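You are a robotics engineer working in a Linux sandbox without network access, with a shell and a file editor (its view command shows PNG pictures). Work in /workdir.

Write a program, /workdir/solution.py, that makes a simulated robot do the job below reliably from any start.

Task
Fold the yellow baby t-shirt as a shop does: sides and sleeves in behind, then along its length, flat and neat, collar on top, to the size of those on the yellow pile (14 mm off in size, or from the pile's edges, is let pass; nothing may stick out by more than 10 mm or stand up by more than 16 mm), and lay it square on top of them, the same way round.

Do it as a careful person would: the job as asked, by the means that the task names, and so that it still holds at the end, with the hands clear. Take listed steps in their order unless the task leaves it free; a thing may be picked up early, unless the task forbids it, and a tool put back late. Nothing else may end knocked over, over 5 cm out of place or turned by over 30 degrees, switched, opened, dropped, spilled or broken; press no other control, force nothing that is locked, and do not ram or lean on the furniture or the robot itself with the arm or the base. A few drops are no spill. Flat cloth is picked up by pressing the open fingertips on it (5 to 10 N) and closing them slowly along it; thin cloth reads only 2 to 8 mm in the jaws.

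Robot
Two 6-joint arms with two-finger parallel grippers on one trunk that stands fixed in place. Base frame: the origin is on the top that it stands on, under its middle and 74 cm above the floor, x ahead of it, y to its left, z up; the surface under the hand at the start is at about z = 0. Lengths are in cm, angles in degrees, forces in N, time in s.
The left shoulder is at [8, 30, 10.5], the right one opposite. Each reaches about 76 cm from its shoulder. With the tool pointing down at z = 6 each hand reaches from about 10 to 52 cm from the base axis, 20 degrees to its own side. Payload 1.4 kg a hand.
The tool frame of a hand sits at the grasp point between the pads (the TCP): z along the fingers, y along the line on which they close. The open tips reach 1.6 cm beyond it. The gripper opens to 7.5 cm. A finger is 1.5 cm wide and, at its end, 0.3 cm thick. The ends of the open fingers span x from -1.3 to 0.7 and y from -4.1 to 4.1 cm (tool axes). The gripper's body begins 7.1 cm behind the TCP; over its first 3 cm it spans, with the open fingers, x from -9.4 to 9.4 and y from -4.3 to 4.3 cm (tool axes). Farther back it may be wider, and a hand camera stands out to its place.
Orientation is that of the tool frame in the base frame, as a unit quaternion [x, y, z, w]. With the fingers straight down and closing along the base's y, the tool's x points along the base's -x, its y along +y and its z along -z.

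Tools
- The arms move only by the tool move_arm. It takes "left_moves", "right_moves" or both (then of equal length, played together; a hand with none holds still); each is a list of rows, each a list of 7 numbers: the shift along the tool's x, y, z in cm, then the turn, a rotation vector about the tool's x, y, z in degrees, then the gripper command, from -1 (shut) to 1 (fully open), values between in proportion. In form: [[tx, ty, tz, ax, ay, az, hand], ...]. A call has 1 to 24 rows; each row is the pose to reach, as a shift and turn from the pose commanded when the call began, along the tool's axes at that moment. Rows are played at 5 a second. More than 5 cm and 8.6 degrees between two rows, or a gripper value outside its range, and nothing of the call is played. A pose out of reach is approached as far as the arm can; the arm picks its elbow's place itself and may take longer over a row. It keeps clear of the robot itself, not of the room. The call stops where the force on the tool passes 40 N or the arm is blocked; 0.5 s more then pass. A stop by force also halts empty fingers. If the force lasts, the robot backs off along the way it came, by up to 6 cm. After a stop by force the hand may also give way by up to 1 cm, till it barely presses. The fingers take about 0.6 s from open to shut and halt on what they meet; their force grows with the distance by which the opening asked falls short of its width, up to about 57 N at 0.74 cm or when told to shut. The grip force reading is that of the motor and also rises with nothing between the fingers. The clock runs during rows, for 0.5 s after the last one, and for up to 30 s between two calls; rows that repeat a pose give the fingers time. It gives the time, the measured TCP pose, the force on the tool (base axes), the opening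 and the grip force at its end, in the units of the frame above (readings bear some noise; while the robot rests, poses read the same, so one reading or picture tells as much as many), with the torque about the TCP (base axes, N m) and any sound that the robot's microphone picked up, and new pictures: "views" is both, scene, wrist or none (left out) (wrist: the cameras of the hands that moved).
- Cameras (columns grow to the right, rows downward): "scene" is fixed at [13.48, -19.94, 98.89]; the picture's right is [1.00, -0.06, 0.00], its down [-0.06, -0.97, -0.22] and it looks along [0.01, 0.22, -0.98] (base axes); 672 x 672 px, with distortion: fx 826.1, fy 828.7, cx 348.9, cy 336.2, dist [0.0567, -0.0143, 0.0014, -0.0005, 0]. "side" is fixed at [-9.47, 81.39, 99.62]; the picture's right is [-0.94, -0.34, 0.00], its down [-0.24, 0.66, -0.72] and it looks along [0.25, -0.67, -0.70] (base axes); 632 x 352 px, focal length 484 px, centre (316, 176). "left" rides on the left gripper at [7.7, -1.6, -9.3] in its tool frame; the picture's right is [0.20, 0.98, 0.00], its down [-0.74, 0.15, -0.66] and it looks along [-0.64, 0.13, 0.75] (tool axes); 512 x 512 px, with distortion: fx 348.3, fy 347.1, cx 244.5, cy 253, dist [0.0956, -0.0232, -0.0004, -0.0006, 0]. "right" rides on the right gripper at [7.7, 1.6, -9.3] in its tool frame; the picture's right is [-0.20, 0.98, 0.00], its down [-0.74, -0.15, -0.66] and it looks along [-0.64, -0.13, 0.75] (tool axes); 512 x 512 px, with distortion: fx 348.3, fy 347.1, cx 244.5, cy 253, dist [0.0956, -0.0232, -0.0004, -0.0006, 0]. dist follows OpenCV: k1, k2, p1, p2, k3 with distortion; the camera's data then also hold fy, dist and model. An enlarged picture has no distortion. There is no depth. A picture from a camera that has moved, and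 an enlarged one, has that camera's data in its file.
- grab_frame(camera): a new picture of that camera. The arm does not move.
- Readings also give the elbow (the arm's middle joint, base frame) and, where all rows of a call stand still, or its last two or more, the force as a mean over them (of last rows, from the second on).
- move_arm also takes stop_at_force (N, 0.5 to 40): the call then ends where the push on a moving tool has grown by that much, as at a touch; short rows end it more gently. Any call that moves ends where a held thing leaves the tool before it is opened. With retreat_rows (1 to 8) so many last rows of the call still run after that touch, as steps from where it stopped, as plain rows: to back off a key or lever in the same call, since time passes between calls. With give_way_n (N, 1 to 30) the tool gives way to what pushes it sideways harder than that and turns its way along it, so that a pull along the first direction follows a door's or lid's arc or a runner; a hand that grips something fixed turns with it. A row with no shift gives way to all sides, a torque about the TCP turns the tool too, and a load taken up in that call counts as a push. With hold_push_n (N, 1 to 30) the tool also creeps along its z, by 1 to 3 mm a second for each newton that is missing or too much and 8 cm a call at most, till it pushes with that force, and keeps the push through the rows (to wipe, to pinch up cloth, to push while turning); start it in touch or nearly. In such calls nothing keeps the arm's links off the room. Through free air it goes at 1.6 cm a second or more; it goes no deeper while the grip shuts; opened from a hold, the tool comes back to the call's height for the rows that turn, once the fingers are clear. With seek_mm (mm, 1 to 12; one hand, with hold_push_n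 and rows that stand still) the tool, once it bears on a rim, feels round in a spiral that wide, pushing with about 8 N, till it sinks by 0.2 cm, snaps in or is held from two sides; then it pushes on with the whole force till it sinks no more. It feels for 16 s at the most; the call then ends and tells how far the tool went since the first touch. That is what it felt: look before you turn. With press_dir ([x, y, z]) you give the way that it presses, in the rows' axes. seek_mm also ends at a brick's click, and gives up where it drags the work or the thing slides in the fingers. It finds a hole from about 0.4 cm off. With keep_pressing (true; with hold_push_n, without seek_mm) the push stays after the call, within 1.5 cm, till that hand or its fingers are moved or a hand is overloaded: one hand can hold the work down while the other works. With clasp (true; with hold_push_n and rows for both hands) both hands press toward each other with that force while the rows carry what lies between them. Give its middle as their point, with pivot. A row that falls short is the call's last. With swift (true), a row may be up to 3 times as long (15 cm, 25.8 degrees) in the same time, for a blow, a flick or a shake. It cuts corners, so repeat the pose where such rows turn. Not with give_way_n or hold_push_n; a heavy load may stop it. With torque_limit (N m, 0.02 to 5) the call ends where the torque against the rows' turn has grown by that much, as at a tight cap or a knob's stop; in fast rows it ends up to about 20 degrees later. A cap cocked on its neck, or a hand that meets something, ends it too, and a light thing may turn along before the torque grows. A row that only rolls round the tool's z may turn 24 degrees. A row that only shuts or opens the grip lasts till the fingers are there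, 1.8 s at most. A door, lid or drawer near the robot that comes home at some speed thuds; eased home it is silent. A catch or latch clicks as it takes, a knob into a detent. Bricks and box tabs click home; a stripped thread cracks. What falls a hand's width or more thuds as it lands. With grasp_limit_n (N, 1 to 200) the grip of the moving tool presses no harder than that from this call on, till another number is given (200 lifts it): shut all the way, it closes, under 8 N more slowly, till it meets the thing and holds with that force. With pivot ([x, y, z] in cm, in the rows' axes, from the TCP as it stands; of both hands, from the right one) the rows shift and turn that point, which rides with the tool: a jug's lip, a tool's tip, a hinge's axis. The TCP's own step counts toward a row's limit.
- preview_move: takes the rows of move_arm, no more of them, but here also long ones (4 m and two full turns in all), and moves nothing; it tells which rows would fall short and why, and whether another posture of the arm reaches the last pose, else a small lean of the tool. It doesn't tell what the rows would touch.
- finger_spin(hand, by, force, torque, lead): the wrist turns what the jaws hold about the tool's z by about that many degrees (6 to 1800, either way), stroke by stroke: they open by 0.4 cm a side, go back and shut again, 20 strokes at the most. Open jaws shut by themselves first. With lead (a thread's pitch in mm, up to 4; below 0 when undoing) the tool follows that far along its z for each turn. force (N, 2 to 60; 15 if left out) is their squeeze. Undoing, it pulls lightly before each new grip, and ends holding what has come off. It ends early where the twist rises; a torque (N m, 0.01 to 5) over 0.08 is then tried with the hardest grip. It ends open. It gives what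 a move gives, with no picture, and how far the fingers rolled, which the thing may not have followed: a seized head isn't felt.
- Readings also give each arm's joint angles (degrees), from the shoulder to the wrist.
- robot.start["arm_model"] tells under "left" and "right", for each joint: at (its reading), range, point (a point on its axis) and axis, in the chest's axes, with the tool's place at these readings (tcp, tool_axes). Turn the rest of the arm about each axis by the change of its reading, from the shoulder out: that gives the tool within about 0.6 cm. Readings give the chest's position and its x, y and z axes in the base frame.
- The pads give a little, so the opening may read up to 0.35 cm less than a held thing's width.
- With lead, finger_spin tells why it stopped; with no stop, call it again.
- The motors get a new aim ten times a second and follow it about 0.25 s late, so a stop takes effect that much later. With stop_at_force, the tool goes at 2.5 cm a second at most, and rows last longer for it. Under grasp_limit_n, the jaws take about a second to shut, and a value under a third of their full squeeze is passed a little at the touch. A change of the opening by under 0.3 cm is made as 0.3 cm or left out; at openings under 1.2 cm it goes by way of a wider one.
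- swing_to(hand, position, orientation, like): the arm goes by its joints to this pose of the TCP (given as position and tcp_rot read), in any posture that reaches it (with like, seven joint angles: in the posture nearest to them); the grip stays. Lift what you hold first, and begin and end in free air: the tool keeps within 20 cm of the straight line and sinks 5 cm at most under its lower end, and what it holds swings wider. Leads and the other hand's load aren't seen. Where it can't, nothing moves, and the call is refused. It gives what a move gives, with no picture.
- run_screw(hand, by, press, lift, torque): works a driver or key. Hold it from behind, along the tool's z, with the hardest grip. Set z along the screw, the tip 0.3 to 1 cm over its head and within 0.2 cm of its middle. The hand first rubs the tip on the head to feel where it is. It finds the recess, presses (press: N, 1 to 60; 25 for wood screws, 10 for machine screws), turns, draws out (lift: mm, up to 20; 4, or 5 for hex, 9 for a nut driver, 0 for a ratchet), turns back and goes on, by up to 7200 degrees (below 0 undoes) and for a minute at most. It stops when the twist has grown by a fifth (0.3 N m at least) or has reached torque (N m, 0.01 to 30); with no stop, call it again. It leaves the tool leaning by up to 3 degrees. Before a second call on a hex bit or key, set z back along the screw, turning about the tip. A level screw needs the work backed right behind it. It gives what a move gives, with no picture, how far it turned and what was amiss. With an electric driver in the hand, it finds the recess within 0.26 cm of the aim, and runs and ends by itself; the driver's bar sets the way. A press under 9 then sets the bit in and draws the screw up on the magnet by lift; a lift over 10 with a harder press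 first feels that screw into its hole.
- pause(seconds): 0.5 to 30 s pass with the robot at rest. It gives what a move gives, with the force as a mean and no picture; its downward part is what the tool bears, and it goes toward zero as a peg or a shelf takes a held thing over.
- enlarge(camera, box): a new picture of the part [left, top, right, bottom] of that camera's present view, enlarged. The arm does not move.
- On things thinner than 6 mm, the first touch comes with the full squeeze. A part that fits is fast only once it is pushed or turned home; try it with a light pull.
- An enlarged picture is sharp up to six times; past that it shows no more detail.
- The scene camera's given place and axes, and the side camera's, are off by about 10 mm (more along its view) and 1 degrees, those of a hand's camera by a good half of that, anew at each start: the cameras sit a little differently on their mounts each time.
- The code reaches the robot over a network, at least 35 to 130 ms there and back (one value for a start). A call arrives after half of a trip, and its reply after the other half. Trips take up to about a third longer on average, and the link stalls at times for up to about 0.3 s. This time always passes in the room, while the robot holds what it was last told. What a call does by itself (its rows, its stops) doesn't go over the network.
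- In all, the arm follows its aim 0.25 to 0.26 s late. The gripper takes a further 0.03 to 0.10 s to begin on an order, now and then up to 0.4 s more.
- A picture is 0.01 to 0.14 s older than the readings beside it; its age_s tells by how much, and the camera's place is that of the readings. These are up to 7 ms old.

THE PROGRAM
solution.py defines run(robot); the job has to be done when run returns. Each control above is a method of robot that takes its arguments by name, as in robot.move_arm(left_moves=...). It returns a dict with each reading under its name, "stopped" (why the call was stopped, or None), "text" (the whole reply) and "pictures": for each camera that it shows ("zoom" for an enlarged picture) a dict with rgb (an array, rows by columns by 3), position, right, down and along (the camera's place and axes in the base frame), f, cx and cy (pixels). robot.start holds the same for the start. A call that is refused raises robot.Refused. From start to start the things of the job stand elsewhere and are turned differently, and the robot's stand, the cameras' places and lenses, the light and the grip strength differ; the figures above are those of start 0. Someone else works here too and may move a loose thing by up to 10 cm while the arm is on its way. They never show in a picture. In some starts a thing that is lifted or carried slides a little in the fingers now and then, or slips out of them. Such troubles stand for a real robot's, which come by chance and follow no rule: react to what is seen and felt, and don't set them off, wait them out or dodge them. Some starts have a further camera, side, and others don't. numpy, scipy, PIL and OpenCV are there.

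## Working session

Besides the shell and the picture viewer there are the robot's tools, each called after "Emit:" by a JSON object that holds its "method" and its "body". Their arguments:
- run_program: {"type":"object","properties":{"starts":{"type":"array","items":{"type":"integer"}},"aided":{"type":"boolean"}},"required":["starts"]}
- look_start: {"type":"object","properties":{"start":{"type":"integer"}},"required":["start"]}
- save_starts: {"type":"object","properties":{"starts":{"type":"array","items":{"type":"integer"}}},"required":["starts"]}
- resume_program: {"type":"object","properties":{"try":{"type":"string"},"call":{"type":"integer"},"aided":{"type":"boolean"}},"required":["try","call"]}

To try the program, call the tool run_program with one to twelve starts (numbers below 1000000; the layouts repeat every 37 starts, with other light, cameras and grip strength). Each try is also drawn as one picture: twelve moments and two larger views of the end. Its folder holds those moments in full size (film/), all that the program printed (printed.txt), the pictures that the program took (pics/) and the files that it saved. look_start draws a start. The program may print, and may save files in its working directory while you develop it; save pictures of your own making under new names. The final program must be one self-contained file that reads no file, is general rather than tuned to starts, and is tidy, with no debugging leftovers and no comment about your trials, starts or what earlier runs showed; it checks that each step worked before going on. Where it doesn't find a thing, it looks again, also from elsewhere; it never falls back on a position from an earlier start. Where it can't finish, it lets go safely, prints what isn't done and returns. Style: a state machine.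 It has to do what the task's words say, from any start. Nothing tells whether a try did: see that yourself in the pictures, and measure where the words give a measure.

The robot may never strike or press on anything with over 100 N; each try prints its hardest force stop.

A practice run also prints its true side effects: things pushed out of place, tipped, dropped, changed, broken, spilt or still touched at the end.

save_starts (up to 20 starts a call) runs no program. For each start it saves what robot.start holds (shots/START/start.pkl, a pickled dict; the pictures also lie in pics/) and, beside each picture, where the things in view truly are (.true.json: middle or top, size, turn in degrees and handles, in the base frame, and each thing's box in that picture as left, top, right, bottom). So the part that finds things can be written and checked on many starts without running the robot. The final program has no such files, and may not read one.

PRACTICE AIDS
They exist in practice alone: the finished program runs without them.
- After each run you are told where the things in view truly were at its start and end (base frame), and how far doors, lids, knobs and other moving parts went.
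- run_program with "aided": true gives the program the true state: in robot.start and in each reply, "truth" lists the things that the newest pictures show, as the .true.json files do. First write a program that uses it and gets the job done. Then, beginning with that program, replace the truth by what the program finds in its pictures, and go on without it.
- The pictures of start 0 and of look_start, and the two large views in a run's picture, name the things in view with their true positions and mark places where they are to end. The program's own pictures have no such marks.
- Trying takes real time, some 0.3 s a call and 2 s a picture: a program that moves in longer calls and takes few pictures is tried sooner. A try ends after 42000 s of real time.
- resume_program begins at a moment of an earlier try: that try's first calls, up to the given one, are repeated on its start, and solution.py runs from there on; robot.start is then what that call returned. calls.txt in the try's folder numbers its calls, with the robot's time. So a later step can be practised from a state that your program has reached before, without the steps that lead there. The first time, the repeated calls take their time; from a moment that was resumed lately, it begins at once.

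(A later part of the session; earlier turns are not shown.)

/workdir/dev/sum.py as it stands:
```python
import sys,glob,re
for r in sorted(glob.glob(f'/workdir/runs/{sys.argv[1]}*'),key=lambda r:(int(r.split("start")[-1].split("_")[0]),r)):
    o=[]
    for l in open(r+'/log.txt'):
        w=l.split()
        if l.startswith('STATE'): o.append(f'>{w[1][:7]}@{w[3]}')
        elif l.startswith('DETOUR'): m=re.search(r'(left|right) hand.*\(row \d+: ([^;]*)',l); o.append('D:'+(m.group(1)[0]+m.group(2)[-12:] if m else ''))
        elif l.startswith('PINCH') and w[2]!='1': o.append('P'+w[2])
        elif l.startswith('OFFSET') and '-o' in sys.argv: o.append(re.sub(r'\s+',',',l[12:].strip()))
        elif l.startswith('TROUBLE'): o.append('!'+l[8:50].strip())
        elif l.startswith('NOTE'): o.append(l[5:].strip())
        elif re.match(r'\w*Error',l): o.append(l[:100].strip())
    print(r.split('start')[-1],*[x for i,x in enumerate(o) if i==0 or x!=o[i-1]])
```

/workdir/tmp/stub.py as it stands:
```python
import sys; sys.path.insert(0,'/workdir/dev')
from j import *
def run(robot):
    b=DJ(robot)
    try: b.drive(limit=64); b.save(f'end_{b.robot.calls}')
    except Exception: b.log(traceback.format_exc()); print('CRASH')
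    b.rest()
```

View /workdir/runs/119_start45/film.png

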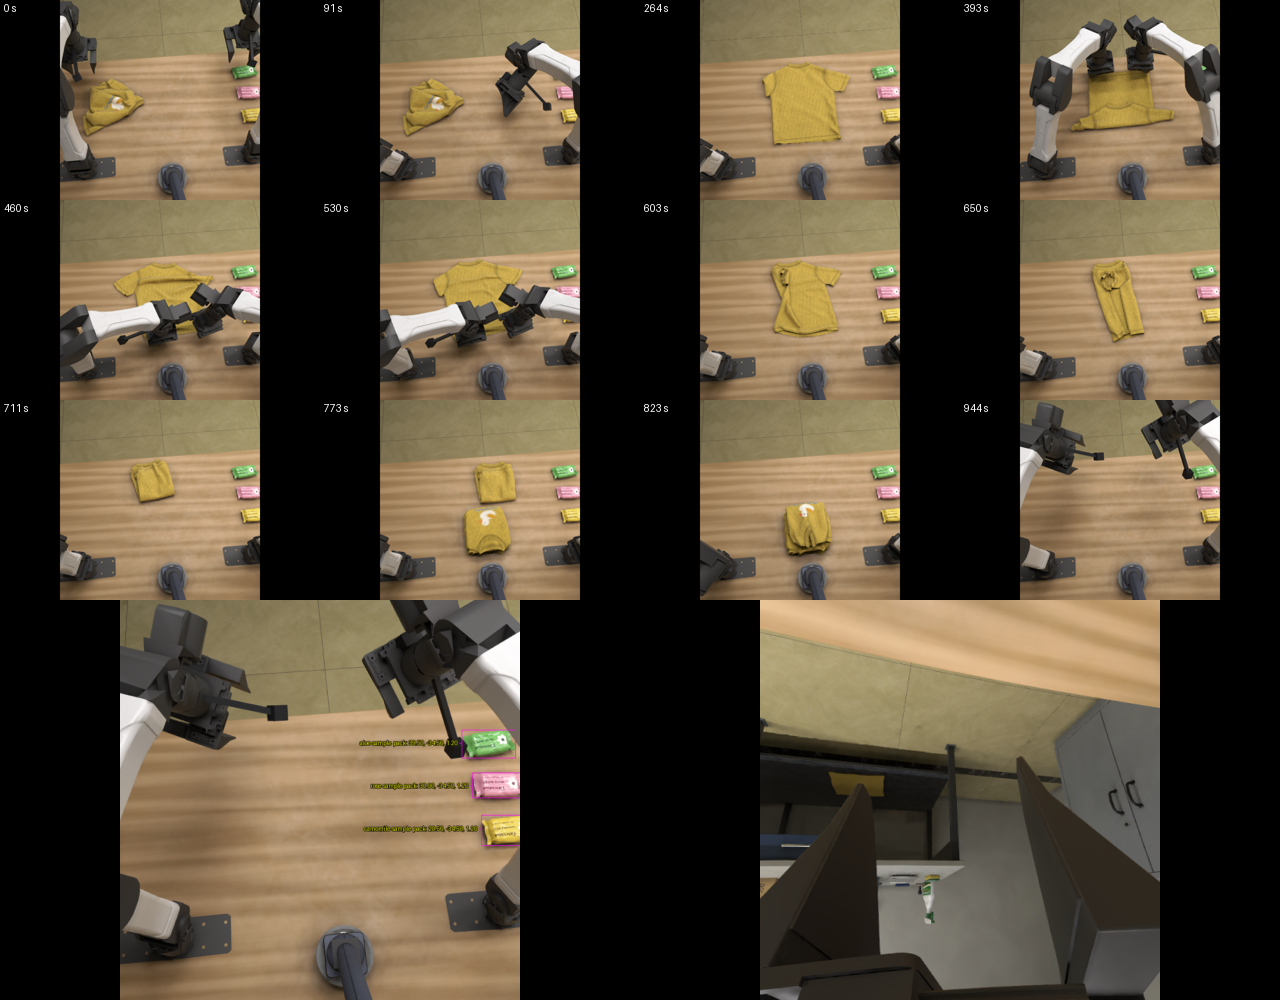

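View /workdir/runs/119_start61/film.png

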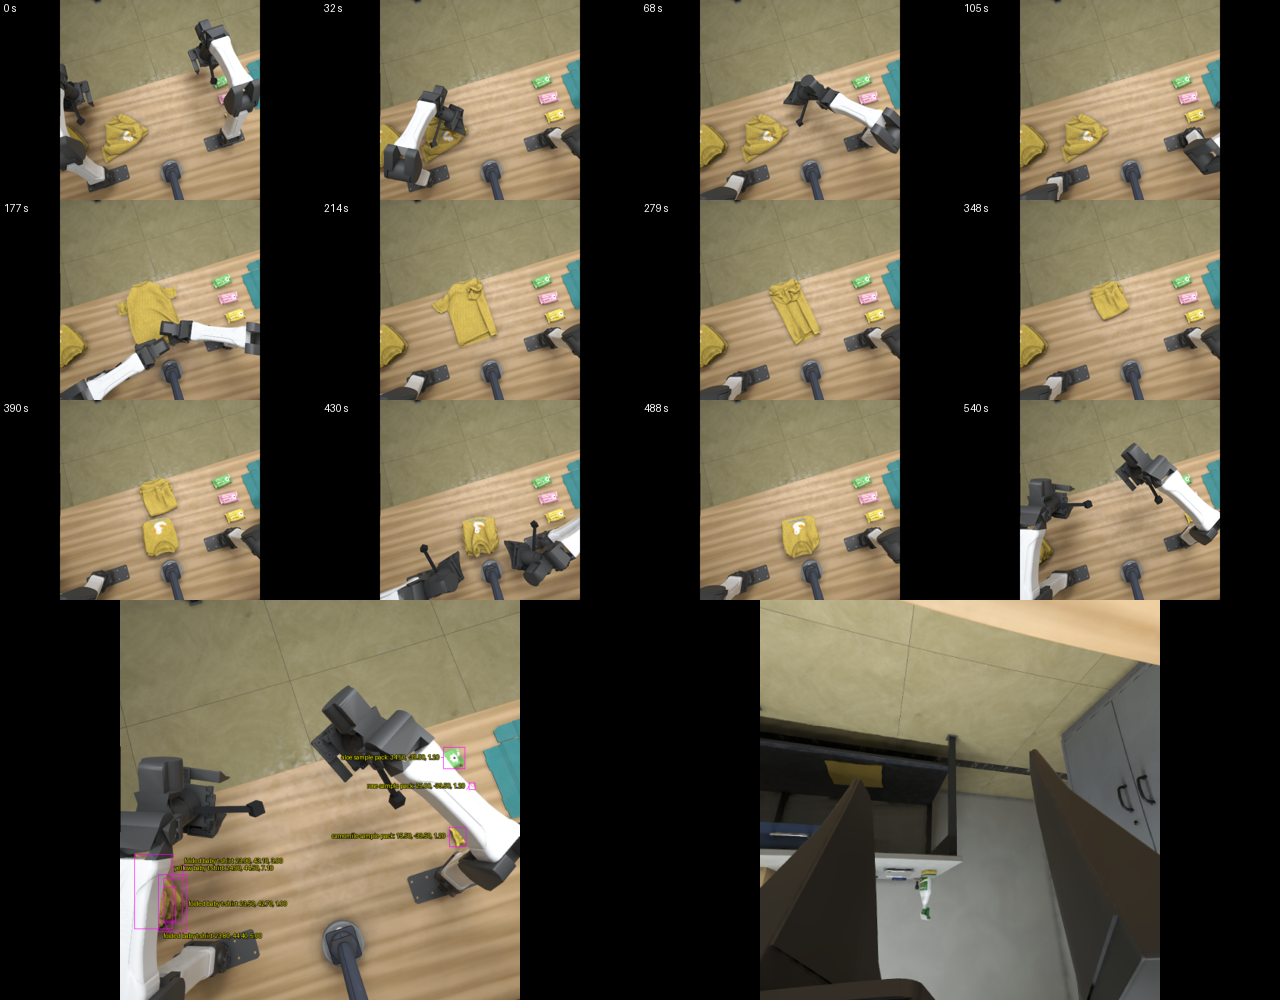

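```bash
cd /workdir && sed -i 's/limit=64/limit=70/' tmp/stub.py && cp tmp/stub.py solution.py && cat solution.py
```

```text
import sys; sys.path.insert(0,'/workdir/dev')
from j import *
def run(robot):
    b=DJ(robot)
    try: b.drive(limit=70); b.save(f'end_{b.robot.calls}')
    except Exception: b.log(traceback.format_exc()); print('CRASH')
    b.rest()
```

Emit:
{"method": "run_program", "body": {"starts": [2,16,4,32,35,36], "aided": true}}

```text
start 2: the program ran to its end; ended at 1007 s after 349 calls; force stops 1, the hardest at 40 N; side effects: tee pile was pushed out of place; picture: runs/120_start2/film.png
truly, at the start (base frame, cm): yellow baby t-shirt middle [17.6, 3.3, 1.7], its own corners (two of the hem, then the upper outer ends) [[20.8, 6.2, 0.2], [16.8, 5.5, 0.2], [20.2, -6.5, 0.2], [10.6, 6.1, 1.2]], the middle of its top edge [20.0, 11.7, 0.3], 35% lying open; folded baby t-shirt middle [23.2, -32.2, 5.0], turned -67.0 degrees; folded baby t-shirt middle [23.6, -32.5, 3.0], turned -66.0 degrees; folded baby t-shirt middle [23.9, -31.6, 1.0], turned -68.0 degrees; camomile sample pack middle [24.5, 54.5, 1.2], turned -88.0 degrees; aloe sample pack middle [5.5, 54.5, 1.2], turned -86.0 degrees
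truly, at the end (base frame, cm): yellow baby t-shirt middle [37.0, 0.5, 7.7], its own corners (two of the hem, then the upper outer ends) [[44.0, 2.9, 6.6], [41.2, -4.4, 7.5], [40.2, 3.6, 6.8], [42.0, -1.6, 8.8]], the middle of its top edge [45.6, -1.2, 10.2], 24% lying open; folded baby t-shirt middle [37.8, 0.9, 5.0], turned -88.0 degrees; folded baby t-shirt middle [38.1, 0.3, 3.0], turned -87.0 degrees; camomile sample pack middle [24.5, 54.5, 1.2], turned -88.0 degrees; rose sample pack middle [15.0, 54.5, 1.2], turned -95.0 degrees
truly, parts that move: teal sample box inner wall turns from 90 (shut) to 0 (open) degrees: -0 at the start, -0 to -0 on the way, -0 at the end; teal sample box wall top turns from 90 (shut) to 0 (open) degrees: -0 at the start, -0 to -0 on the way, -0 at the end; teal sample box front wall turns from 90 (shut) to 0 (open) degrees: -0 at the start, -0 to -0 on the way, -0 at the end; teal sample box left front ear turns from 90 (shut) to 0 (open) degrees: -0 at the start, -0 to -0 on the way, -0 at the end; teal sample box right front ear turns from 90 (shut) to 0 (open) degrees: -0 at the start, -0 to -0 on the way, -0 at the end; teal sample box left side turns from 90 (shut) to 0 (open) degrees: 0 at the start, 0 to 0 on the way, 0 at the end; teal sample box right side turns from 90 (shut) to 0 (open) degrees: 0 at the start, 0 to 0 on the way, 0 at the end
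turn_packet: the folded shirt is rumpled
fetch_pile: stopped in row 21 (right hand): the force on the tool passed its limit at 40 N (the readings are from after the stop); the commanded pose is now the measured one

start 16: the program ran to its end; ended at 945 s after 303 calls; force stops 1, the hardest at 40 N; side effects: tee pile was pushed out of place; tee pile is still touched; baby tee is still touched; picture: runs/120_start16/film.png
truly, at the start (base frame, cm): yellow baby t-shirt middle [20.2, 4.6, 1.7], its own corners (two of the hem, then the upper outer ends) [[20.7, 8.9, 0.2], [18.1, 5.7, 0.2], [28.5, -1.2, 0.2], [13.0, 2.1, 1.2]], the middle of its top edge [16.5, 12.5, 0.3], 35% lying open; folded baby t-shirt middle [23.8, -21.9, 5.0], turned -61.0 degrees; folded baby t-shirt middle [24.3, -22.6, 3.0], turned -59.0 degrees; folded baby t-shirt middle [24.4, -21.6, 1.0], turned -62.0 degrees; camomile sample pack middle [24.5, 54.5, 1.2], turned -88.0 degrees; rose sample pack middle [15.0, 54.5, 1.2], turned -95.0 degrees; aloe sample pack middle [5.5, 54.5, 1.2], turned -86.0 degrees
truly, at the end (base frame, cm): yellow baby t-shirt middle [4.7, -10.6, 4.7], its own corners (two of the hem, then the upper outer ends) [[10.2, -6.2, 4.8], [11.4, -13.8, 5.1], [6.8, -7.1, 5.8], [10.5, -11.4, 4.7]], the middle of its top edge [13.0, -12.8, 4.7], 25% lying open; folded baby t-shirt middle [25.8, -22.3, 1.0], turned -60.0 degrees; camomile sample pack middle [24.5, 54.5, 1.2], turned -88.0 degrees; folded baby t-shirt middle [9.7, -11.7, 3.0], turned -111.0 degrees; folded baby t-shirt middle [10.6, -12.8, 1.0], turned -109.0 degrees; rose sample pack middle [15.0, 54.5, 1.2], turned -95.0 degrees
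truly, parts that move: teal sample box inner wall turns from 90 (shut) to 0 (open) degrees: -0 at the start, -0 to -0 on the way, -0 at the end; teal sample box wall top turns from 90 (shut) to 0 (open) degrees: -0 at the start, -0 to -0 on the way, -0 at the end; teal sample box front wall turns from 90 (shut) to 0 (open) degrees: -0 at the start, -0 to -0 on the way, -0 at the end; teal sample box right front ear turns from 90 (shut) to 0 (open) degrees: -0 at the start, -0 to -0 on the way, -0 at the end; teal sample box left front ear turns from 90 (shut) to 0 (open) degrees: -0 at the start, -0 to -0 on the way, -0 at the end; teal sample box right side turns from 90 (shut) to 0 (open) degrees: 0 at the start, 0 to 0 on the way, 0 at the end; teal sample box left side turns from 90 (shut) to 0 (open) degrees: 0 at the start, 0 to 0 on the way, 0 at the end
fold_length: stopped in row 4 (right hand): the force on the tool passed its limit at 40 N (the readings are from after the stop); the commanded pose is now the measured one
put_back: the pile cannot be pushed to its place
put_back: the pile cannot be pushed to its place

start 4: the program ran to its end; ended at 909 s after 335 calls; force stops 0; side effects: tee pile was pushed out of place; picture: runs/120_start4/film.png
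truly, at the start (base frame, cm): yellow baby t-shirt middle [19.4, -1.1, 1.7], its own corners (two of the hem, then the upper outer ends) [[20.6, 3.1, 0.2], [17.5, 0.3, 0.2], [26.6, -8.2, 0.2], [11.9, -2.3, 1.2]], the middle of its top edge [17.0, 7.4, 0.3], 35% lying open; folded baby t-shirt middle [24.2, -21.5, 5.0], turned -120.0 degrees; folded baby t-shirt middle [23.9, -22.5, 3.0], turned -119.0 degrees; folded baby t-shirt middle [24.7, -22.1, 1.0], turned -122.0 degrees; camomile sample pack middle [24.5, 54.5, 1.2], turned -88.0 degrees; aloe sample pack middle [5.5, 54.5, 1.2], turned -86.0 degrees
truly, at the end (base frame, cm): yellow baby t-shirt middle [19.1, 0.0, 1.1], its own corners (two of the hem, then the upper outer ends) [[12.2, 1.0, 0.4], [12.6, -2.6, 0.7], [18.2, -3.9, 1.7], [15.6, -3.4, 2.0]], the middle of its top edge [10.1, 0.7, 0.2], 28% lying open; folded baby t-shirt middle [24.1, -34.5, 5.0], turned -120.0 degrees; folded baby t-shirt middle [23.7, -35.5, 3.0], turned -119.0 degrees; folded baby t-shirt middle [24.5, -35.0, 1.0], turned -121.0 degrees; camomile sample pack middle [24.5, 54.5, 1.2], turned -88.0 degrees; rose sample pack middle [15.0, 54.5, 1.2], turned -95.0 degrees; aloe sample pack middle [5.5, 54.5, 1.2], turned -86.0 degrees
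truly, parts that move: teal sample box inner wall turns from 90 (shut) to 0 (open) degrees: -0 at the start, -0 to -0 on the way, -0 at the end; teal sample box wall top turns from 90 (shut) to 0 (open) degrees: -0 at the start, -0 to -0 on the way, -0 at the end; teal sample box front wall turns from 90 (shut) to 0 (open) degrees: -0 at the start, -0 to -0 on the way, -0 at the end; teal sample box left front ear turns from 90 (shut) to 0 (open) degrees: -0 at the start, -0 to -0 on the way, -0 at the end; teal sample box right front ear turns from 90 (shut) to 0 (open) degrees: -0 at the start, -0 to -0 on the way, -0 at the end; teal sample box left side turns from 90 (shut) to 0 (open) degrees: 0 at the start, 0 to 0 on the way, 0 at the end; teal sample box right side turns from 90 (shut) to 0 (open) degrees: 0 at the start, 0 to 0 on the way, 0 at the end
turn_packet: the folded shirt is rumpled

start 32: the program ran to its end; ended at 678 s after 240 calls; force stops 0; side effects: none; picture: runs/120_start32/film.png
truly, at the start (base frame, cm): yellow baby t-shirt middle [17.2, 4.2, 1.7], its own corners (two of the hem, then the upper outer ends) [[20.4, 7.1, 0.2], [16.4, 6.4, 0.2], [19.8, -5.6, 0.2], [10.2, 7.0, 1.2]], the middle of its top edge [19.6, 12.6, 0.3], 35% lying open; folded baby t-shirt middle [25.6, -33.6, 5.0], turned -62.0 degrees; folded baby t-shirt middle [26.0, -34.1, 3.0], turned -61.0 degrees; folded baby t-shirt middle [26.2, -33.2, 1.0], turned -63.0 degrees; camomile sample pack middle [24.5, 54.5, 1.2], turned -88.0 degrees; rose sample pack middle [15.0, 54.5, 1.2], turned -95.0 degrees; aloe sample pack middle [5.5, 54.5, 1.2], turned -86.0 degrees
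truly, at the end (base frame, cm): yellow baby t-shirt middle [28.0, -34.6, 7.1], its own corners (two of the hem, then the upper outer ends) [[33.5, -28.2, 6.6], [36.3, -36.6, 6.7], [28.8, -34.0, 6.8], [32.9, -33.8, 7.4]], the middle of its top edge [36.0, -32.4, 6.7], 28% lying open; folded baby t-shirt middle [28.0, -33.3, 5.0], turned -68.0 degrees; folded baby t-shirt middle [28.7, -32.8, 3.0], turned -69.0 degrees; folded baby t-shirt middle [29.6, -31.9, 1.0], turned -74.0 degrees; camomile sample pack middle [24.5, 54.5, 1.2], turned -88.0 degrees; rose sample pack middle [15.0, 54.5, 1.2], turned -95.0 degrees; aloe sample pack middle [5.5, 54.5, 1.2], turned -86.0 degrees
truly, parts that move: teal sample box inner wall turns from 90 (shut) to 0 (open) degrees: -0 at the start, -0 to -0 on the way, -0 at the end; teal sample box wall top turns from 90 (shut) to 0 (open) degrees: -0 at the start, -0 to -0 on the way, -0 at the end; teal sample box front wall turns from 90 (shut) to 0 (open) degrees: -0 at the start, -0 to -0 on the way, -0 at the end; teal sample box left front ear turns from 90 (shut) to 0 (open) degrees: -0 at the start, -0 to -0 on the way, -0 at the end; teal sample box left side turns from 90 (shut) to 0 (open) degrees: 0 at the start, 0 to 0 on the way, 0 at the end; teal sample box right side turns from 90 (shut) to 0 (open) degrees: 0 at the start, 0 to 0 on the way, 0 at the end; teal sample box right front ear turns from 90 (shut) to 0 (open) degrees: -0 at the start, -0 to -0 on the way, -0 at the end

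start 35: the program ran to its end; ended at 681 s after 247 calls; force stops 0; side effects: none; picture: runs/120_start35/film.png
truly, at the start (base frame, cm): yellow baby t-shirt middle [23.1, 22.8, 1.7], its own corners (two of the hem, then the upper outer ends) [[20.1, 19.6, 0.2], [24.1, 20.7, 0.2], [19.8, 32.4, 0.2], [30.3, 20.5, 1.2]], the middle of its top edge [21.3, 14.2, 0.3], 35% lying open; aloe sample pack middle [34.5, -34.5, 1.2], turned 94.0 degrees; rose sample pack middle [25.0, -34.5, 1.2], turned 85.0 degrees; teal sample box inner wall middle [25.0, -48.2, 0.2], turned to -0.0 degrees (shut 90.0, open 0.0); camomile sample pack middle [15.5, -34.5, 1.2], turned 92.0 degrees; teal sample box wall top middle [25.0, -50.9, 0.2], turned to -0.0 degrees (shut 90.0, open 0.0); folded baby t-shirt middle [21.1, 52.3, 5.0], turned 83.0 degrees; teal sample box front wall middle [25.0, -53.7, 0.2], turned to -0.0 degrees (shut 90.0, open 0.0); folded baby t-shirt middle [21.1, 53.5, 3.0], turned 84.0 degrees; folded baby t-shirt middle [20.5, 53.1, 1.0], turned 81.0 degrees; teal sample box left side middle [37.6, -64.8, 0.2], turned to 0.0 degrees (shut 90.0, open 0.0); teal sample box right front ear middle [12.4, -53.6, 0.2], turned to -0.0 degrees (shut 90.0, open 0.0); teal sample box middle [25.0, -64.8, 0.2], turned -180.0 degrees
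truly, at the end (base frame, cm): yellow baby t-shirt middle [25.1, 52.1, 7.1], its own corners (two of the hem, then the upper outer ends) [[17.7, 48.4, 6.8], [20.2, 57.8, 6.6], [23.5, 50.7, 7.3], [23.1, 56.2, 7.5]], the middle of its top edge [16.6, 53.9, 6.3], 29% lying open; aloe sample pack middle [34.5, -34.5, 1.2], turned 94.0 degrees; rose sample pack middle [25.0, -34.5, 1.2], turned 85.0 degrees; teal sample box inner wall middle [25.0, -48.2, 0.2], turned to -0.0 degrees (shut 90.0, open 0.0); teal sample box left front ear middle [37.6, -53.6, 0.2], turned to -0.0 degrees (shut 90.0, open 0.0); camomile sample pack middle [15.5, -34.5, 1.2], turned 92.0 degrees; folded baby t-shirt middle [24.0, 52.3, 5.0], turned 79.0 degrees; teal sample box wall top middle [25.0, -50.9, 0.2], turned to -0.0 degrees (shut 90.0, open 0.0); folded baby t-shirt middle [23.8, 52.9, 3.0], turned 80.0 degrees; folded baby t-shirt middle [23.2, 52.5, 1.0], turned 76.0 degrees; teal sample box front wall middle [25.0, -53.7, 0.2], turned to -0.0 degrees (shut 90.0, open 0.0); teal sample box left side middle [37.6, -64.8, 0.2], turned to 0.0 degrees (shut 90.0, open 0.0); teal sample box right front ear middle [12.4, -53.6, 0.2], turned to -0.0 degrees (shut 90.0, open 0.0); teal sample box middle [25.0, -64.8, 0.2], turned -180.0 degrees
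truly, parts that move: teal sample box inner wall turns from 90 (shut) to 0 (open) degrees: -0 at the start, -0 to -0 on the way, -0 at the end; teal sample box wall top turns from 90 (shut) to 0 (open) degrees: -0 at the start, -0 to -0 on the way, -0 at the end; teal sample box front wall turns from 90 (shut) to 0 (open) degrees: -0 at the start, -0 to -0 on the way, -0 at the end; teal sample box left side turns from 90 (shut) to 0 (open) degrees: 0 at the start, 0 to 0 on the way, 0 at the end; teal sample box right front ear turns from 90 (shut) to 0 (open) degrees: -0 at the start, -0 to -0 on the way, -0 at the end; teal sample box right side turns from 90 (shut) to 0 (open) degrees: 0 at the start, 0 to 0 on the way, 0 at the end; teal sample box right back ear turns from 90 (shut) to 0 (open) degrees: 0 at the start, 0 to 0 on the way, 0 at the end; teal sample box back wall turns from 90 (shut) to 0 (open) degrees: -0 at the start, -0 to -0 on the way, -0 at the end

start 36: the program ran to its end; ended at 666 s after 250 calls; force stops 0; side effects: none; picture: runs/120_start36/film.png
truly, at the start (base frame, cm): yellow baby t-shirt middle [17.8, -1.2, 1.7], its own corners (two of the hem, then the upper outer ends) [[14.4, -3.8, 0.2], [18.5, -3.5, 0.2], [16.1, 8.8, 0.2], [24.6, -4.6, 1.2]], the middle of its top edge [14.7, -9.4, 0.3], 35% lying open; folded baby t-shirt middle [25.9, 29.5, 5.0], turned 98.0 degrees; folded baby t-shirt middle [25.5, 29.7, 3.0], turned 100.0 degrees; folded baby t-shirt middle [25.0, 29.0, 1.0], turned 97.0 degrees; aloe sample pack middle [29.5, -49.5, 1.2], turned 94.0 degrees; rose sample pack middle [20.0, -49.5, 1.2], turned 85.0 degrees; camomile sample pack middle [10.5, -49.5, 1.2], turned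 92.0 degrees; teal sample box inner wall middle [20.0, -63.2, 0.2], turned to -0.0 degrees (shut 90.0, open 0.0); teal sample box left front ear middle [32.6, -68.6, 0.2], turned to -0.0 degrees (shut 90.0, open 0.0); teal sample box wall top middle [20.0, -65.9, 0.2], turned to -0.0 degrees (shut 90.0, open 0.0)
truly, at the end (base frame, cm): yellow baby t-shirt middle [25.5, 31.3, 7.0], its own corners (two of the hem, then the upper outer ends) [[19.0, 27.4, 6.7], [19.6, 35.4, 6.6], [21.4, 28.5, 6.9], [22.6, 33.2, 7.0]], the middle of its top edge [15.7, 31.4, 6.1], 32% lying open; folded baby t-shirt middle [25.1, 31.6, 5.0], turned 88.0 degrees; folded baby t-shirt middle [24.3, 29.6, 3.0], turned 90.0 degrees; folded baby t-shirt middle [23.9, 29.3, 1.0], turned 88.0 degrees; aloe sample pack middle [29.5, -49.5, 1.2], turned 94.0 degrees; rose sample pack middle [20.0, -49.5, 1.2], turned 85.0 degrees; camomile sample pack middle [10.5, -49.5, 1.2], turned 92.0 degrees; teal sample box left front ear middle [32.6, -68.6, 0.2], turned to -0.0 degrees (shut 90.0, open 0.0)
truly, parts that move: teal sample box inner wall turns from 90 (shut) to 0 (open) degrees: -0 at the start, -0 to -0 on the way, -0 at the end; teal sample box left front ear turns from 90 (shut) to 0 (open) degrees: -0 at the start, -0 to -0 on the way, -0 at the end; teal sample box wall top turns from 90 (shut) to 0 (open) degrees: -0 at the start, -0 to -0 on the way, -0 at the end; teal sample box front wall turns from 90 (shut) to 0 (open) degrees: -0 at the start, -0 to -0 on the way, -0 at the end; teal sample box right front ear turns from 90 (shut) to 0 (open) degrees: -0 at the start, -0 to -0 on the way, -0 at the end; teal sample box right side turns from 90 (shut) to 0 (open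) degrees: 0 at the start, 0 to 0 on the way, 0 at the end; teal sample box left side turns from 90 (shut) to 0 (open) degrees: 0 at the start, 0 to 0 on the way, 0 at the end
```

```bash
cd /workdir && python3 dev/sum.py 120 | sed -E 's/>look_ov@[0-9]+//g; s/>check_[sl]@[0-9]+//g'; cat dev/grid.py dev/seq.py dev/fin.py
```

```text
2 >learn_a@0 >survey@53 >survey@58  >spread@61  >spread@65  rect 0.97 [1.3 1.4] >turn_ov@76  flat [1.  1.  0.7 1. ] [18.  17.2] 839 cr 7 >draw_sl@88  flat [1.  1.  0.  0.2] [21.5 18.3] 833 cr 8 >draw_ou@93 >turn_ov@96  flat [1.  1.  0.7 1. ] [15.8 17.3] 845 cr 3 >draw_sl@107  flat [1.  1.  0.3 0.8] [17.  17.8] 826 cr 4 >draw_sl@112  flat [1.  1.  0.1 0.6] [17.1 17.6] 814 cr 4 >draw_ou@117 >turn_ov@121  flat [1. 1. 1. 1.] [16.1 20.1] 899 cr 3 >draw_sl@132  flat [1. 1. 1. 1.] [16.7 21.4] 891 cr 3 >draw_sl@137  flat [1. 1. 1. 1.] [16.6 21.3] 894 cr 3 >fold_si@142  l [5.2 6.5 7.3 8.2 8.3] >fold_si@151  l [5.6 6.5 7.1 7.5 7.5] r [5.8 6.2 6.8 7.8 7.8] >press_s@160 >fold_le@164 P2  >press@178 K [15.5 17. ] 1 >turn_pa@181 K [15.5 18. ] 0 cr 20 !the folded shirt is rumpled >start_o@184 >survey@184  >spread@187  rect 0.7 [7.2 1.6] >spread@199  >spread@210  rect 0.74 [3.5 1.3] >spread@221  rect 0.63 [2.7 0.4] >spread@232  rect 1.0 [0.3 0.6] >turn_ov@243  flat [1. 1. 1. 1.] [19.7 17.7] 893 cr 1 >draw_sl@254  flat [1. 1. 1. 1.] [21.3 20.8] 922 cr 0 >fold_si@259  r [6.3 6.6 6.9 7.6 8. ] >fold_si@268  r [6.1 6.5 6.8 7.6 8. ] l [10.9 10.1  7.1  7.7  7.8] >tuck_he@277  r [6.4 6.7 6.9 7.6 7.9] l [6.6 6.7 7.3 7.6 7.7] >press_s@286 >fold_le@290 P2  >press@304 K [15.8 18. ] -5 >turn_pa@307 K [15.8 18.3] -6 cr 1 >turn_pa@311 K [15.9 18.5] -94 cr 1 >turn_pa@315 K [16.1 18.4] -185 cr 0 >fetch_p@317 >fetch_p@322 !stopped in row 21 (right hand): the force >fetch_p@329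 >fetch_p@334 >stack@335 K [16.1 18.3] -184 V [0.5 0.2] 3.7 P2
4 >learn_a@0 >survey@53 >survey@59  >spread@62  >spread@66  rect 0.74 [4.  0.6] >spread@77  rect 1.0 [0.3 0.5] >turn_ov@88  flat [1. 1. 1. 1.] [19.7 18. ] 891 cr 4 >draw_sl@99  flat [1. 1. 1. 1.] [20.7 21.1] 917 cr 0 >fold_si@104  l [9.3 7.8 7.5 7.8 7.8] >tuck_he@113  l [6.2 7.  7.6 7.8 7.8] >fold_si@122  l [6.3 7.  7.5 7.7 7.7] r [6.5 6.7 7.2 7.9 8.2] >press_s@131 >fold_le@135  l [6.5 7.1 7.7 7.8 7.8] r [6.6 7.1 7.4 8.1 8.2] >press_s@141 >fold_le@145 P2  >press@159 K [16.  18.2] -3 >turn_pa@162 K [16.2 18.4] -4 cr 18 !the folded shirt is rumpled >start_o@165 >survey@165  >spread@168  >spread@179  rect 0.71 [3.7 0.5] >spread@190  rect 1.0 [1.  0.6] >turn_ov@201 P5  flat [1.  1.  0.3 1. ] [15.7 15.5] 806 cr 19 >draw_sl@216  flat [1.  1.  0.1 0.7] [17.9 19. ] 839 cr 11 >draw_sl@221  flat [1.  1.  0.  0.4] [21.  19.5] 853 cr 10 >draw_ou@226 >turn_ov@230  flat [1. 1. 1. 1.] [15.8 17. ] 861 cr 4 >draw_sl@241  flat [1. 1. 1. 1.] [15.9 18. ] 857 cr 1 >draw_sl@246  flat [1. 1. 1. 1.] [15.9 17.9] 851 cr 0 >draw_ou@251 >turn_ov@255  flat [1. 1. 1. 1.] [16.2 18.8] 877 cr 0 >draw_sl@266  flat [1. 1. 1. 1.] [16.5 20.1] 865 cr 0 >draw_sl@271  flat [1.  1.  0.9 1. ] [16.5 20.7] 864 cr 1 >fold_si@276  l [9.5 8.4 6.6 7.9 8.3] >tuck_he@285  l [6.5 7.1 7.5 7.9 8. ] >fold_si@294  l [6.1 6.6 7.  7.5 7.7] r [6.1 6.6 6.9 7.6 7.8] >press_s@303 >fold_le@307 P2  >press@321 K [15.5 17.3] 2 >turn_pa@324 K [15.5 17.8] 2 cr 0 >turn_pa@328 K [15.5 17.9] 92 cr 2 >turn_pa@332 K [15.3 17.8] 180 cr 0
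16 >learn_a@0 cal l 9 12 cal r 9 12 >survey@53 >survey@59  >spread@62  >spread@66  rect 0.72 [4.4 0.8] >spread@79  rect 0.91 [2.  0.6] >turn_ov@90  flat [0.9 0.9 1.  1. ] [19.6 19.5] 889 cr 7 >draw_sl@101  flat [0.9 0.9 1.  1. ] [20.9 21.1] 926 cr 7 >fold_si@106  l [11.1 10.3  6.8  7.6  7.6] >tuck_he@115  l [6.6 7.  7.2 7.5 7.6] >fold_si@124  l [6.3 6.9 7.3 7.9 7.9] r [6.2 7.  7.2 7.9 8.1] >press_s@133 >fold_le@137 !stopped in row 4 (right hand): the force o   l [6.6 7.1 7.5 7.8 7.9] r [6.6 7.1 7.3 8.1 8.5] >press_s@152 >fold_le@156 P2  >press@170 K [16.4 18.2] -6 >turn_pa@173 K [16.3 18.6] -6 cr 1 >turn_pa@177 K [16.3 18.7] -96 cr 3 >turn_pa@181 K [16.6 18.5] -182 cr 0 >fetch_p@183 >fetch_p@190 >fetch_p@197 >stack@198 K [16.5 18.3] -182 V [ 0.3 -0.1] -0.1 P2  >smooth@213 laid top 11.7 mid [ 0.  -0.8] neck [-2.   7.3] c [7.1,-7.5] [-7.3,-7.5] [-6.3,6.7] [7.6,5.9] p [0. 0.] 0 >square_@230 square top 9.0 mid [ 0.1 -0.4] neck [-3.   8.1] c [-7.4,-8.0] [-8.4,6.7] [8.5,6.3] [7.0,-7.9] p [0. 0.] 0 Q [-8.9 -8.5] [8.3 8.7] [-0.9 -4.5] cr 0.8 >put_bac@233 >put_bac@237 B [ 2.  18.7] 4 >put_bac@241 B [-0.4  2.3] 6 !the pile cannot be pushed to its place >put_bac@244 B [0.2 0.3] -3 !the pile cannot be pushed to its place >put_bac@248 B [ 1.  -0.2] 2 >put_bac@252 B [-6.1 17.4] -24 >put_bac@257 B [-4.8 14.6] -16 >put_bac@265 B [-1.  6.] -2 >put_bac@282 B [-0.4  1.8] 174 >put_bac@288 B [  7.3 -23.7] 178 >put_bac@293 B [-0.9 10.9] -4 >put_bac@298 B [-1.1  1.7] 3 >finish@300 end top 7.5 mid [ 21.1 -11.7] neck [14.6 -6. ] c [17.6,-20.9] [10.0,-10.4] [25.1,-2.1] [29.0,-13.4] p [0. 0.] 0 [-0.2,-0.3] [17.4,-8.3] [15.9,-8.0]
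32 >learn_a@0 >survey@53  >spread@57  >spread@61  rect 0.96 [0.6 1.6] >turn_ov@72  flat [1. 1. 1. 1.] [19.8 15.5] 878 cr 23 >draw_ou@84 >turn_ov@88  flat [1. 1. 1. 1.] [17.9 16.2] 884 cr 5 >draw_sl@99  flat [1. 1. 1. 1.] [18.3 15.3] 848 cr 5 >draw_sl@104  flat [1. 1. 1. 1.] [18.6 17.1] 858 cr 7 >fold_si@109  r [6.6 7.  7.2 8.2 9.1] >fold_si@118  r [6.4 7.2 7.3 8.1 8.4] l [7.6 7.1 7.2 8.5 8.8] >press_s@127 >fold_le@131 P2  >press@145 K [17.4 17. ] 7 >turn_pa@148 K [17.4 17.7] 6 cr 3 >turn_pa@152 K [17.4 17.8] 93 cr 2 >turn_pa@156 K [17.4 17.6] 179 cr 0 >fetch_p@158 >fetch_p@163 >fetch_p@168 >stack@169 K [17.4 17.5] 179 V [ 0.4 -0.2] 4.3 P2  >smooth@184 laid top 11.6 mid [-0.2 -0.4] neck [-0.2  7.2] c [7.3,-7.3] [-7.4,-7.2] [-7.6,6.8] [8.0,6.2] p [0. 0.] 0 >square_@201 square top 9.0 mid [-0.4 -0.3] neck [-1.4  7.9] c [7.2,-7.7] [-7.9,-7.3] [-8.1,7.2] [8.2,6.7] p [0. 0.] 0 Q [-8.6 -8.2] [8.5 8.4] [-1.3 -4.8] cr 2.1 >smooth@205 laid top 9.0 mid [-0.4 -0.3] neck [-1.4  7.9] c [7.2,-7.7] [-7.9,-7.3] [-8.1,7.2] [8.2,6.7] p [0. 0.] 0 >square_@222 square top 9.1 mid [-0.6 -0.4] neck [-1.7  7.9] c [6.9,-7.9] [-7.9,-7.8] [-8.4,7.2] [8.1,6.7] p [0. 0.] 0 Q [-9.  -8.3] [8.4 8.7] [-1.5 -4.8] cr 1.7 >put_bac@225 >put_bac@229 B [-2.7  3.6] 2 >put_bac@234 B [-2.3  1.8] -7 >finish@237 end top 9.1 mid [-1.2 -0.5] neck [-2.2  7.8] c [6.4,-8.0] [-8.4,-7.9] [-8.9,7.1] [7.6,6.2] P [-1.7 -0.1] 0 [0.2,0.8] [0.7,2.0]
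35 >learn_a@0 cal r 9 12 >survey@53  >spread@63  >spread@67  rect 0.76 [3.1 0.5] >spread@78  rect 1.0 [0.9 0.6] >turn_ov@89  flat [1.  1.  0.2 1. ] [15. 16.] 780 cr 10 >draw_sl@100  flat [1. 1. 0. 0.] [19.4 19.6] 806 cr 0 >draw_sl@105  flat [1. 1. 0. 0.] [20.3 19.7] 811 cr 0 >draw_ou@110 >turn_ov@114  flat [1. 1. 1. 1.] [19.4 20.4] 896 cr 0 >draw_sl@125  flat [1. 1. 1. 1.] [20.  20.9] 885 cr 0 >fold_si@130  l [7.4 6.3 6.6 7.4 7.6] >tuck_he@139  l [5.6 6.7 7.  7.4 7.4] >fold_si@148  l [6.3 7.3 7.5 7.8 7.8] r [6.9 7.  7.3 8.  8.2] >press_s@157 >fold_le@161 P2  >press@176 K [15.9 18. ] 6 >turn_pa@180 K [16.2 18.2] 5 cr 2 >turn_pa@184 K [16.3 18.1] 1 cr 1 >fetch_p@186 >fetch_p@194 >stack@195 K [16.3 18.1] 1 V [0.4 0.2] -0.2 P3  >smooth@210 laid top 10.6 mid [ 1.1 -0.9] neck [2.2 7.7] c [8.9,-7.9] [-6.4,-8.1] [-5.9,5.9] [8.8,6.7] p [0. 0.] 0 >square_@227 square top 9.2 mid [ 0.9 -0.9] neck [0.5 7.8] c [8.8,-8.1] [-6.4,-8.4] [-6.8,6.4] [9.5,6.7] p [0. 0.] 0 Q [-8.1 -9. ] [9.  7.8] [ 0.2 -5. ] cr 0.1 >put_bac@230 >put_bac@234 B [1.1 0.5] -1 >put_bac@239 B [-0.3 -3. ] -6 >finish@244 end top 9.2 mid [-0.  -1.1] neck [-0.2  7.6] c [-7.5,-8.5] [-7.5,6.4] [8.2,6.1] [7.7,-8.5] P [ 0.1 -1.1] -2 [-0.6,0.3] [-0.0,0.8]
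36 >learn_a@0 >survey@53 >survey@58  >spread@61  >spread@65  rect 0.78 [4.  1.3] >spread@76  rect 1.0 [0.4 1.2] >turn_ov@87  flat [1.  1.  1.  0.1] [19.9 18.4] 856 cr 15 >draw_sl@98  flat [1.  1.  0.4 0. ] [20.9 20.5] 846 cr 12 >draw_sl@103  flat [1.  1.  0.4 0. ] [20.9 20.5] 844 cr 13 >draw_ou@108 >turn_ov@112  flat [1.  1.  1.  0.1] [20.6 18.4] 881 cr 0 >draw_sl@123  flat [1.  1.  0.9 0. ] [21.  19.8] 871 cr 3 >fold_si@128  r [7.4 7.4 7.2 7.4 7.5] >fold_si@137  r [8.1 8.1 7.7 7.7 7.6] l [6.7 7.4 7.7 8.  7.9] >press_s@146 >fold_le@150 P2  >press@166 K [16.1 18.8] -8 >turn_pa@170 K [16.4 18.9] -8 cr 6 >turn_pa@173 K [16.5 17.4] -2 cr 3 >fetch_p@175 >fetch_p@180 >stack@181 K [16.4 17.3] -2 V [ 0.2 -0.1] 0.8 P3  >smooth@197 laid top 10.6 mid [ 0.  -0.5] neck [0.3 8. ] c [-7.9,-8.0] [-7.3,5.9] [7.8,5.9] [8.3,-7.9] p [0. 0.] 0 >square_@214 square top 8.9 mid [ 0.1 -0.5] neck [-0.2  9. ] c [-8.0,-8.3] [-6.9,7.8] [7.0,7.2] [8.3,-8.3] p [0. 0.] 0 Q [-9.1 -8.7] [8.2 9.6] [-0.8 -3.4] cr 1.9 >smooth@218 laid top 8.9 mid [ 0.1 -0.5] neck [-0.2  9. ] c [-8.0,-8.3] [-6.9,7.8] [7.0,7.2] [8.3,-8.3] p [0. 0.] 0 >square_@235 square top 8.7 mid [ 0.2 -0.6] neck [0.1 9.2] c [-8.0,-8.4] [-7.8,7.8] [7.7,7.2] [8.4,-8.4] p [0. 0.] 0 Q [-9.1 -8.8] [8.2 9.7] [-0.8 -3.2] cr 0.8 >put_bac@238 >put_bac@242 B [-1.1 -0.4] -8 >finish@247 end top 8.8 mid [ 0.3 -0.4] neck [0.5 9.4] c [8.1,-8.5] [-8.2,-8.0] [-7.7,8.4] [7.7,7.8] P [ 0.9 -0.7] 0 [2.0,0.7] [2.3,1.1]
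import sys,glob,os,cv2,numpy as np
# grid.py RUN start:first-last ... : chosen looks
T=[]; s=int(os.environ.get('S',250))
for a in sys.argv[2:]:
    k,r=a.split(':'); 
    for part in r.split(','):
        lo,hi=(part.split('-')+[part])[:2] if '-' in part else (part,part)
        for i in range(int(lo),int(hi)+1):
            f=f'/workdir/runs/{sys.argv[1]}_start{k}/p{i:02d}.jpg'
            im=cv2.resize(cv2.imread(f),(s,s),interpolation=cv2.INTER_AREA) if os.path.exists(f) else np.zeros((s,s,3),np.uint8)
            cv2.putText(im,f'{k}p{i}',(3,16),0,.55,(0,0,255),2); T.append(im)
c=min(len(T),int(os.environ.get('C',6))); T+=[0*T[0]]*(-len(T)%c)
cv2.imwrite('/workdir/tmp/a.jpg',np.vstack([np.hstack(T[i:i+c]) for i in range(0,len(T),c)]),[1,92])
import sys,glob,os,cv2,numpy as np,re
# seq.py RUN starts states : the first look in each of these states, cropped alike
T=[]; s=int(os.environ.get('S',190)); states=sys.argv[3].split(',')
for k in sys.argv[2].split(','):
    r=f'/workdir/runs/{sys.argv[1]}_start{k}'; got={}; st=''
    for l in open(r+'/log.txt'):
        w=l.split()
        if l.startswith('STATE'): st=w[1]
        if l.startswith('SHIRT'): got.setdefault(st,[]).append(int(w[1]))
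    for st in states:
        nm,i=(st.split(':')+['0'])[:2]; n=got[nm][int(i)]; im=cv2.imread(f'{r}/p{n:02d}.jpg')
        im=im[35:-35,35:-35] if nm in('press','turn_packet','stack') else im[30:-60,45:-45]
        im=cv2.resize(im,(s,s),interpolation=cv2.INTER_AREA); cv2.putText(im,f'{k}{nm[:6]}',(3,14),0,.5,(0,0,255),2); T.append(im)
c=int(os.environ.get('C',8)); T+=[0*T[0]]*(-len(T)%c)
cv2.imwrite('/workdir/tmp/a.jpg',np.vstack([np.hstack(T[i:i+c]) for i in range(0,len(T),c)]),[1,92])
import sys,glob,os,cv2,numpy as np,re
# fin.py RUN : packet before the flip, and the shirt after smoothing
T=[[],[]]; s=int(os.environ.get('S',215))
for r in sorted(glob.glob(f'/workdir/runs/{sys.argv[1]}*'),key=lambda r:int(r.split("start")[-1].split("_")[0])):
    n=0; pk=sq=None; st=''
    for l in open(r+'/log.txt'):
        w=l.split()
        if l.startswith('STATE'): st=w[1]
        if l.startswith('SHIRT'): n=int(w[1]); pk=n if st=='stack' else pk
        if l.startswith('OVER') or re.match('NOTE (laid|square|end)',l): n+=1
        if l.startswith('NOTE square'): sq=n
    if sq:
        for row,k in zip(T,(pk,sq)):
            im=cv2.resize(cv2.imread(f'{r}/p{k:02d}.jpg')[35:-35,35:-35],(s,s),interpolation=cv2.INTER_AREA); cv2.putText(im,f'{r.split("start")[-1]}p{k}',(3,16),0,.5,(0,0,255),2); row.append(im)
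cv2.imwrite('/workdir/tmp/a.jpg',np.vstack([np.hstack(t) for t in T]),[1,92])
```

```bash
cd /workdir && awk '/STATE put_back call 233/,/STATE put_back call 248/' runs/120_start16/log.txt | cut -c1-230; ls runs/120_start16/ | grep -c '^p[0-9]'; ls runs/120_start16/pics | tr '\n' ' ' | sed 's/\.png//g; s/[0-9]*_[a-z]*\.json//g' | cut -c 1-3000
```

```text
STATE put_back call 233
  plan cost=1 clash=-2.1
  #234 t=639 w=2083 |r [ 15.2 -50.   14.2] d=[ 0.2 -0.   0.2] [-36.   9. -10.] o=7.45 f=3.4
  plan cost=51 clash=-0.3
  #237 t=656 w=2158 |l [17.3 -9.5 13.7] d=[ 0.2  0.1 -0.3] [299.  22. -40.] o=7.45 f=0.8 |r [ 30.8 -34.2  14. ] d=[ 0.1 -0.1  0. ] [-61.  12.  22.] o=7.45 f=-1.0
STATE put_back call 237
  plan cost=1 clash=-1.5
  #238 t=662 w=2163 |l [15.3 50.3 14. ] d=[0.3 0.3 0. ] [336.   1.   2.] o=7.45 f=3.4 |r [ 15.3 -49.9  14. ] d=[0.3 0.1 0. ] [-66.   1. -10.] o=7.45 f=1.9
PILE [ 39.2 -10.9] 33
NOTE B [ 2.  18.7] 4
  plan cost=1 clash=-2.0
  #241 t=680 w=2227 |l [39.  -9.5 13.5] d=[-0.  -0.  -0.5] [284.  12. -44.] o=7.45 f=-2.7
STATE put_back call 241
  plan cost=1 clash=-1.9
  #242 t=686 w=2232 |l [15.5 50.  14.2] d=[ 0.5 -0.   0.2] [351.   9.   2.] o=7.45 f=2.7
PILE [ 41.4 -23.8] 20 ([42.1, -23.1, 5.0], 14.0)
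NOTE B [-0.4  2.3] 6
TROUBLE the pile cannot be pushed to its place
  #244 t=710 w=2271 |l [15.4 49.8 14.1] d=[ 0.4 -0.2  0.1] [351.   9.   2.] o=2.48 f=2.2 |r [ 15.1 -50.   14. ] d=[0.1 0.  0. ] [-66.   1. -10.] o=2.51 f=1.3
STATE put_back call 244
  plan cost=2 clash=-1.3
  #246 t=714 w=2276 |r [ 41.2 -26.4  21.9] d=[ 0.1 -0.   0.2] [-118.   18.   22.] o=7.45 f=-3.5
OVER [ 42. -25.] [ 42.2 -25.3  34.8]
  plan cost=1 clash=-1.7
  #247 t=718 w=2279 |r [ 15.1 -50.   13.9] d=[ 0.1 -0.  -0.1] [-51.   1. -10.] o=7.45 f=3.2
PILE [ 41.7 -23.5] 17 ([42.1, -23.1, 5.0], 14.0)
NOTE B [0.2 0.3] -3
TROUBLE the pile cannot be pushed to its place
  #248 t=739 w=2317 |l [15.4 49.8 14.1] d=[ 0.4 -0.2  0.1] [351.   9.   2.] o=2.48 f=-0.1 |r [ 15.  -50.   13.8] d=[ 0.  -0.  -0.2] [-51.   1. -10.] o=2.48 f=0.3
STATE put_back call 248
42
 000_left  000_right  000_scene  000_side  002_scene  004_scene  006_scene  009_scene  011_scene  013_scene  015_scene  018_scene  020_scene  022_scene  024_scene  027_scene  029_scene  031_scene  033_scene  035_scene  038_scene  040_scene  042_scene  044_scene  047_scene  049_scene  051_scene  053_scene  056_scene  058_scene  062_scene  067_scene  068_scene  069_scene  070_scene  076_scene  077_left  077_right  079_scene  090_scene  091_right  094_left  094_right  096_scene  106_scene  107_left  107_right  108_scene  118_scene  120_scene  123_scene  124_left  125_scene  133_scene  134_left  135_scene  142_scene  143_right  144_scene  151_scene  158_scene  161_scene  170_scene  171_scene  178_scene  181_scene  191_scene  192_scene  196_scene  200_scene  204_scene  205_scene  209_scene  210_right  212_scene  213_right  218_scene  219_scene  220_scene  221_right  225_scene  234_scene  235_scene  254_scene  255_right  261_scene  265_scene  267_scene  268_right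  271_scene  276_scene  281_scene  282_right  283_right  289_scene  290_right  291_right  292_right  293_right  294_right  295_right  297_left  298_right  299_left  300_right  301_right  307_scene  308_right  313_scene  318_scene  323_scene  324_scene 
```

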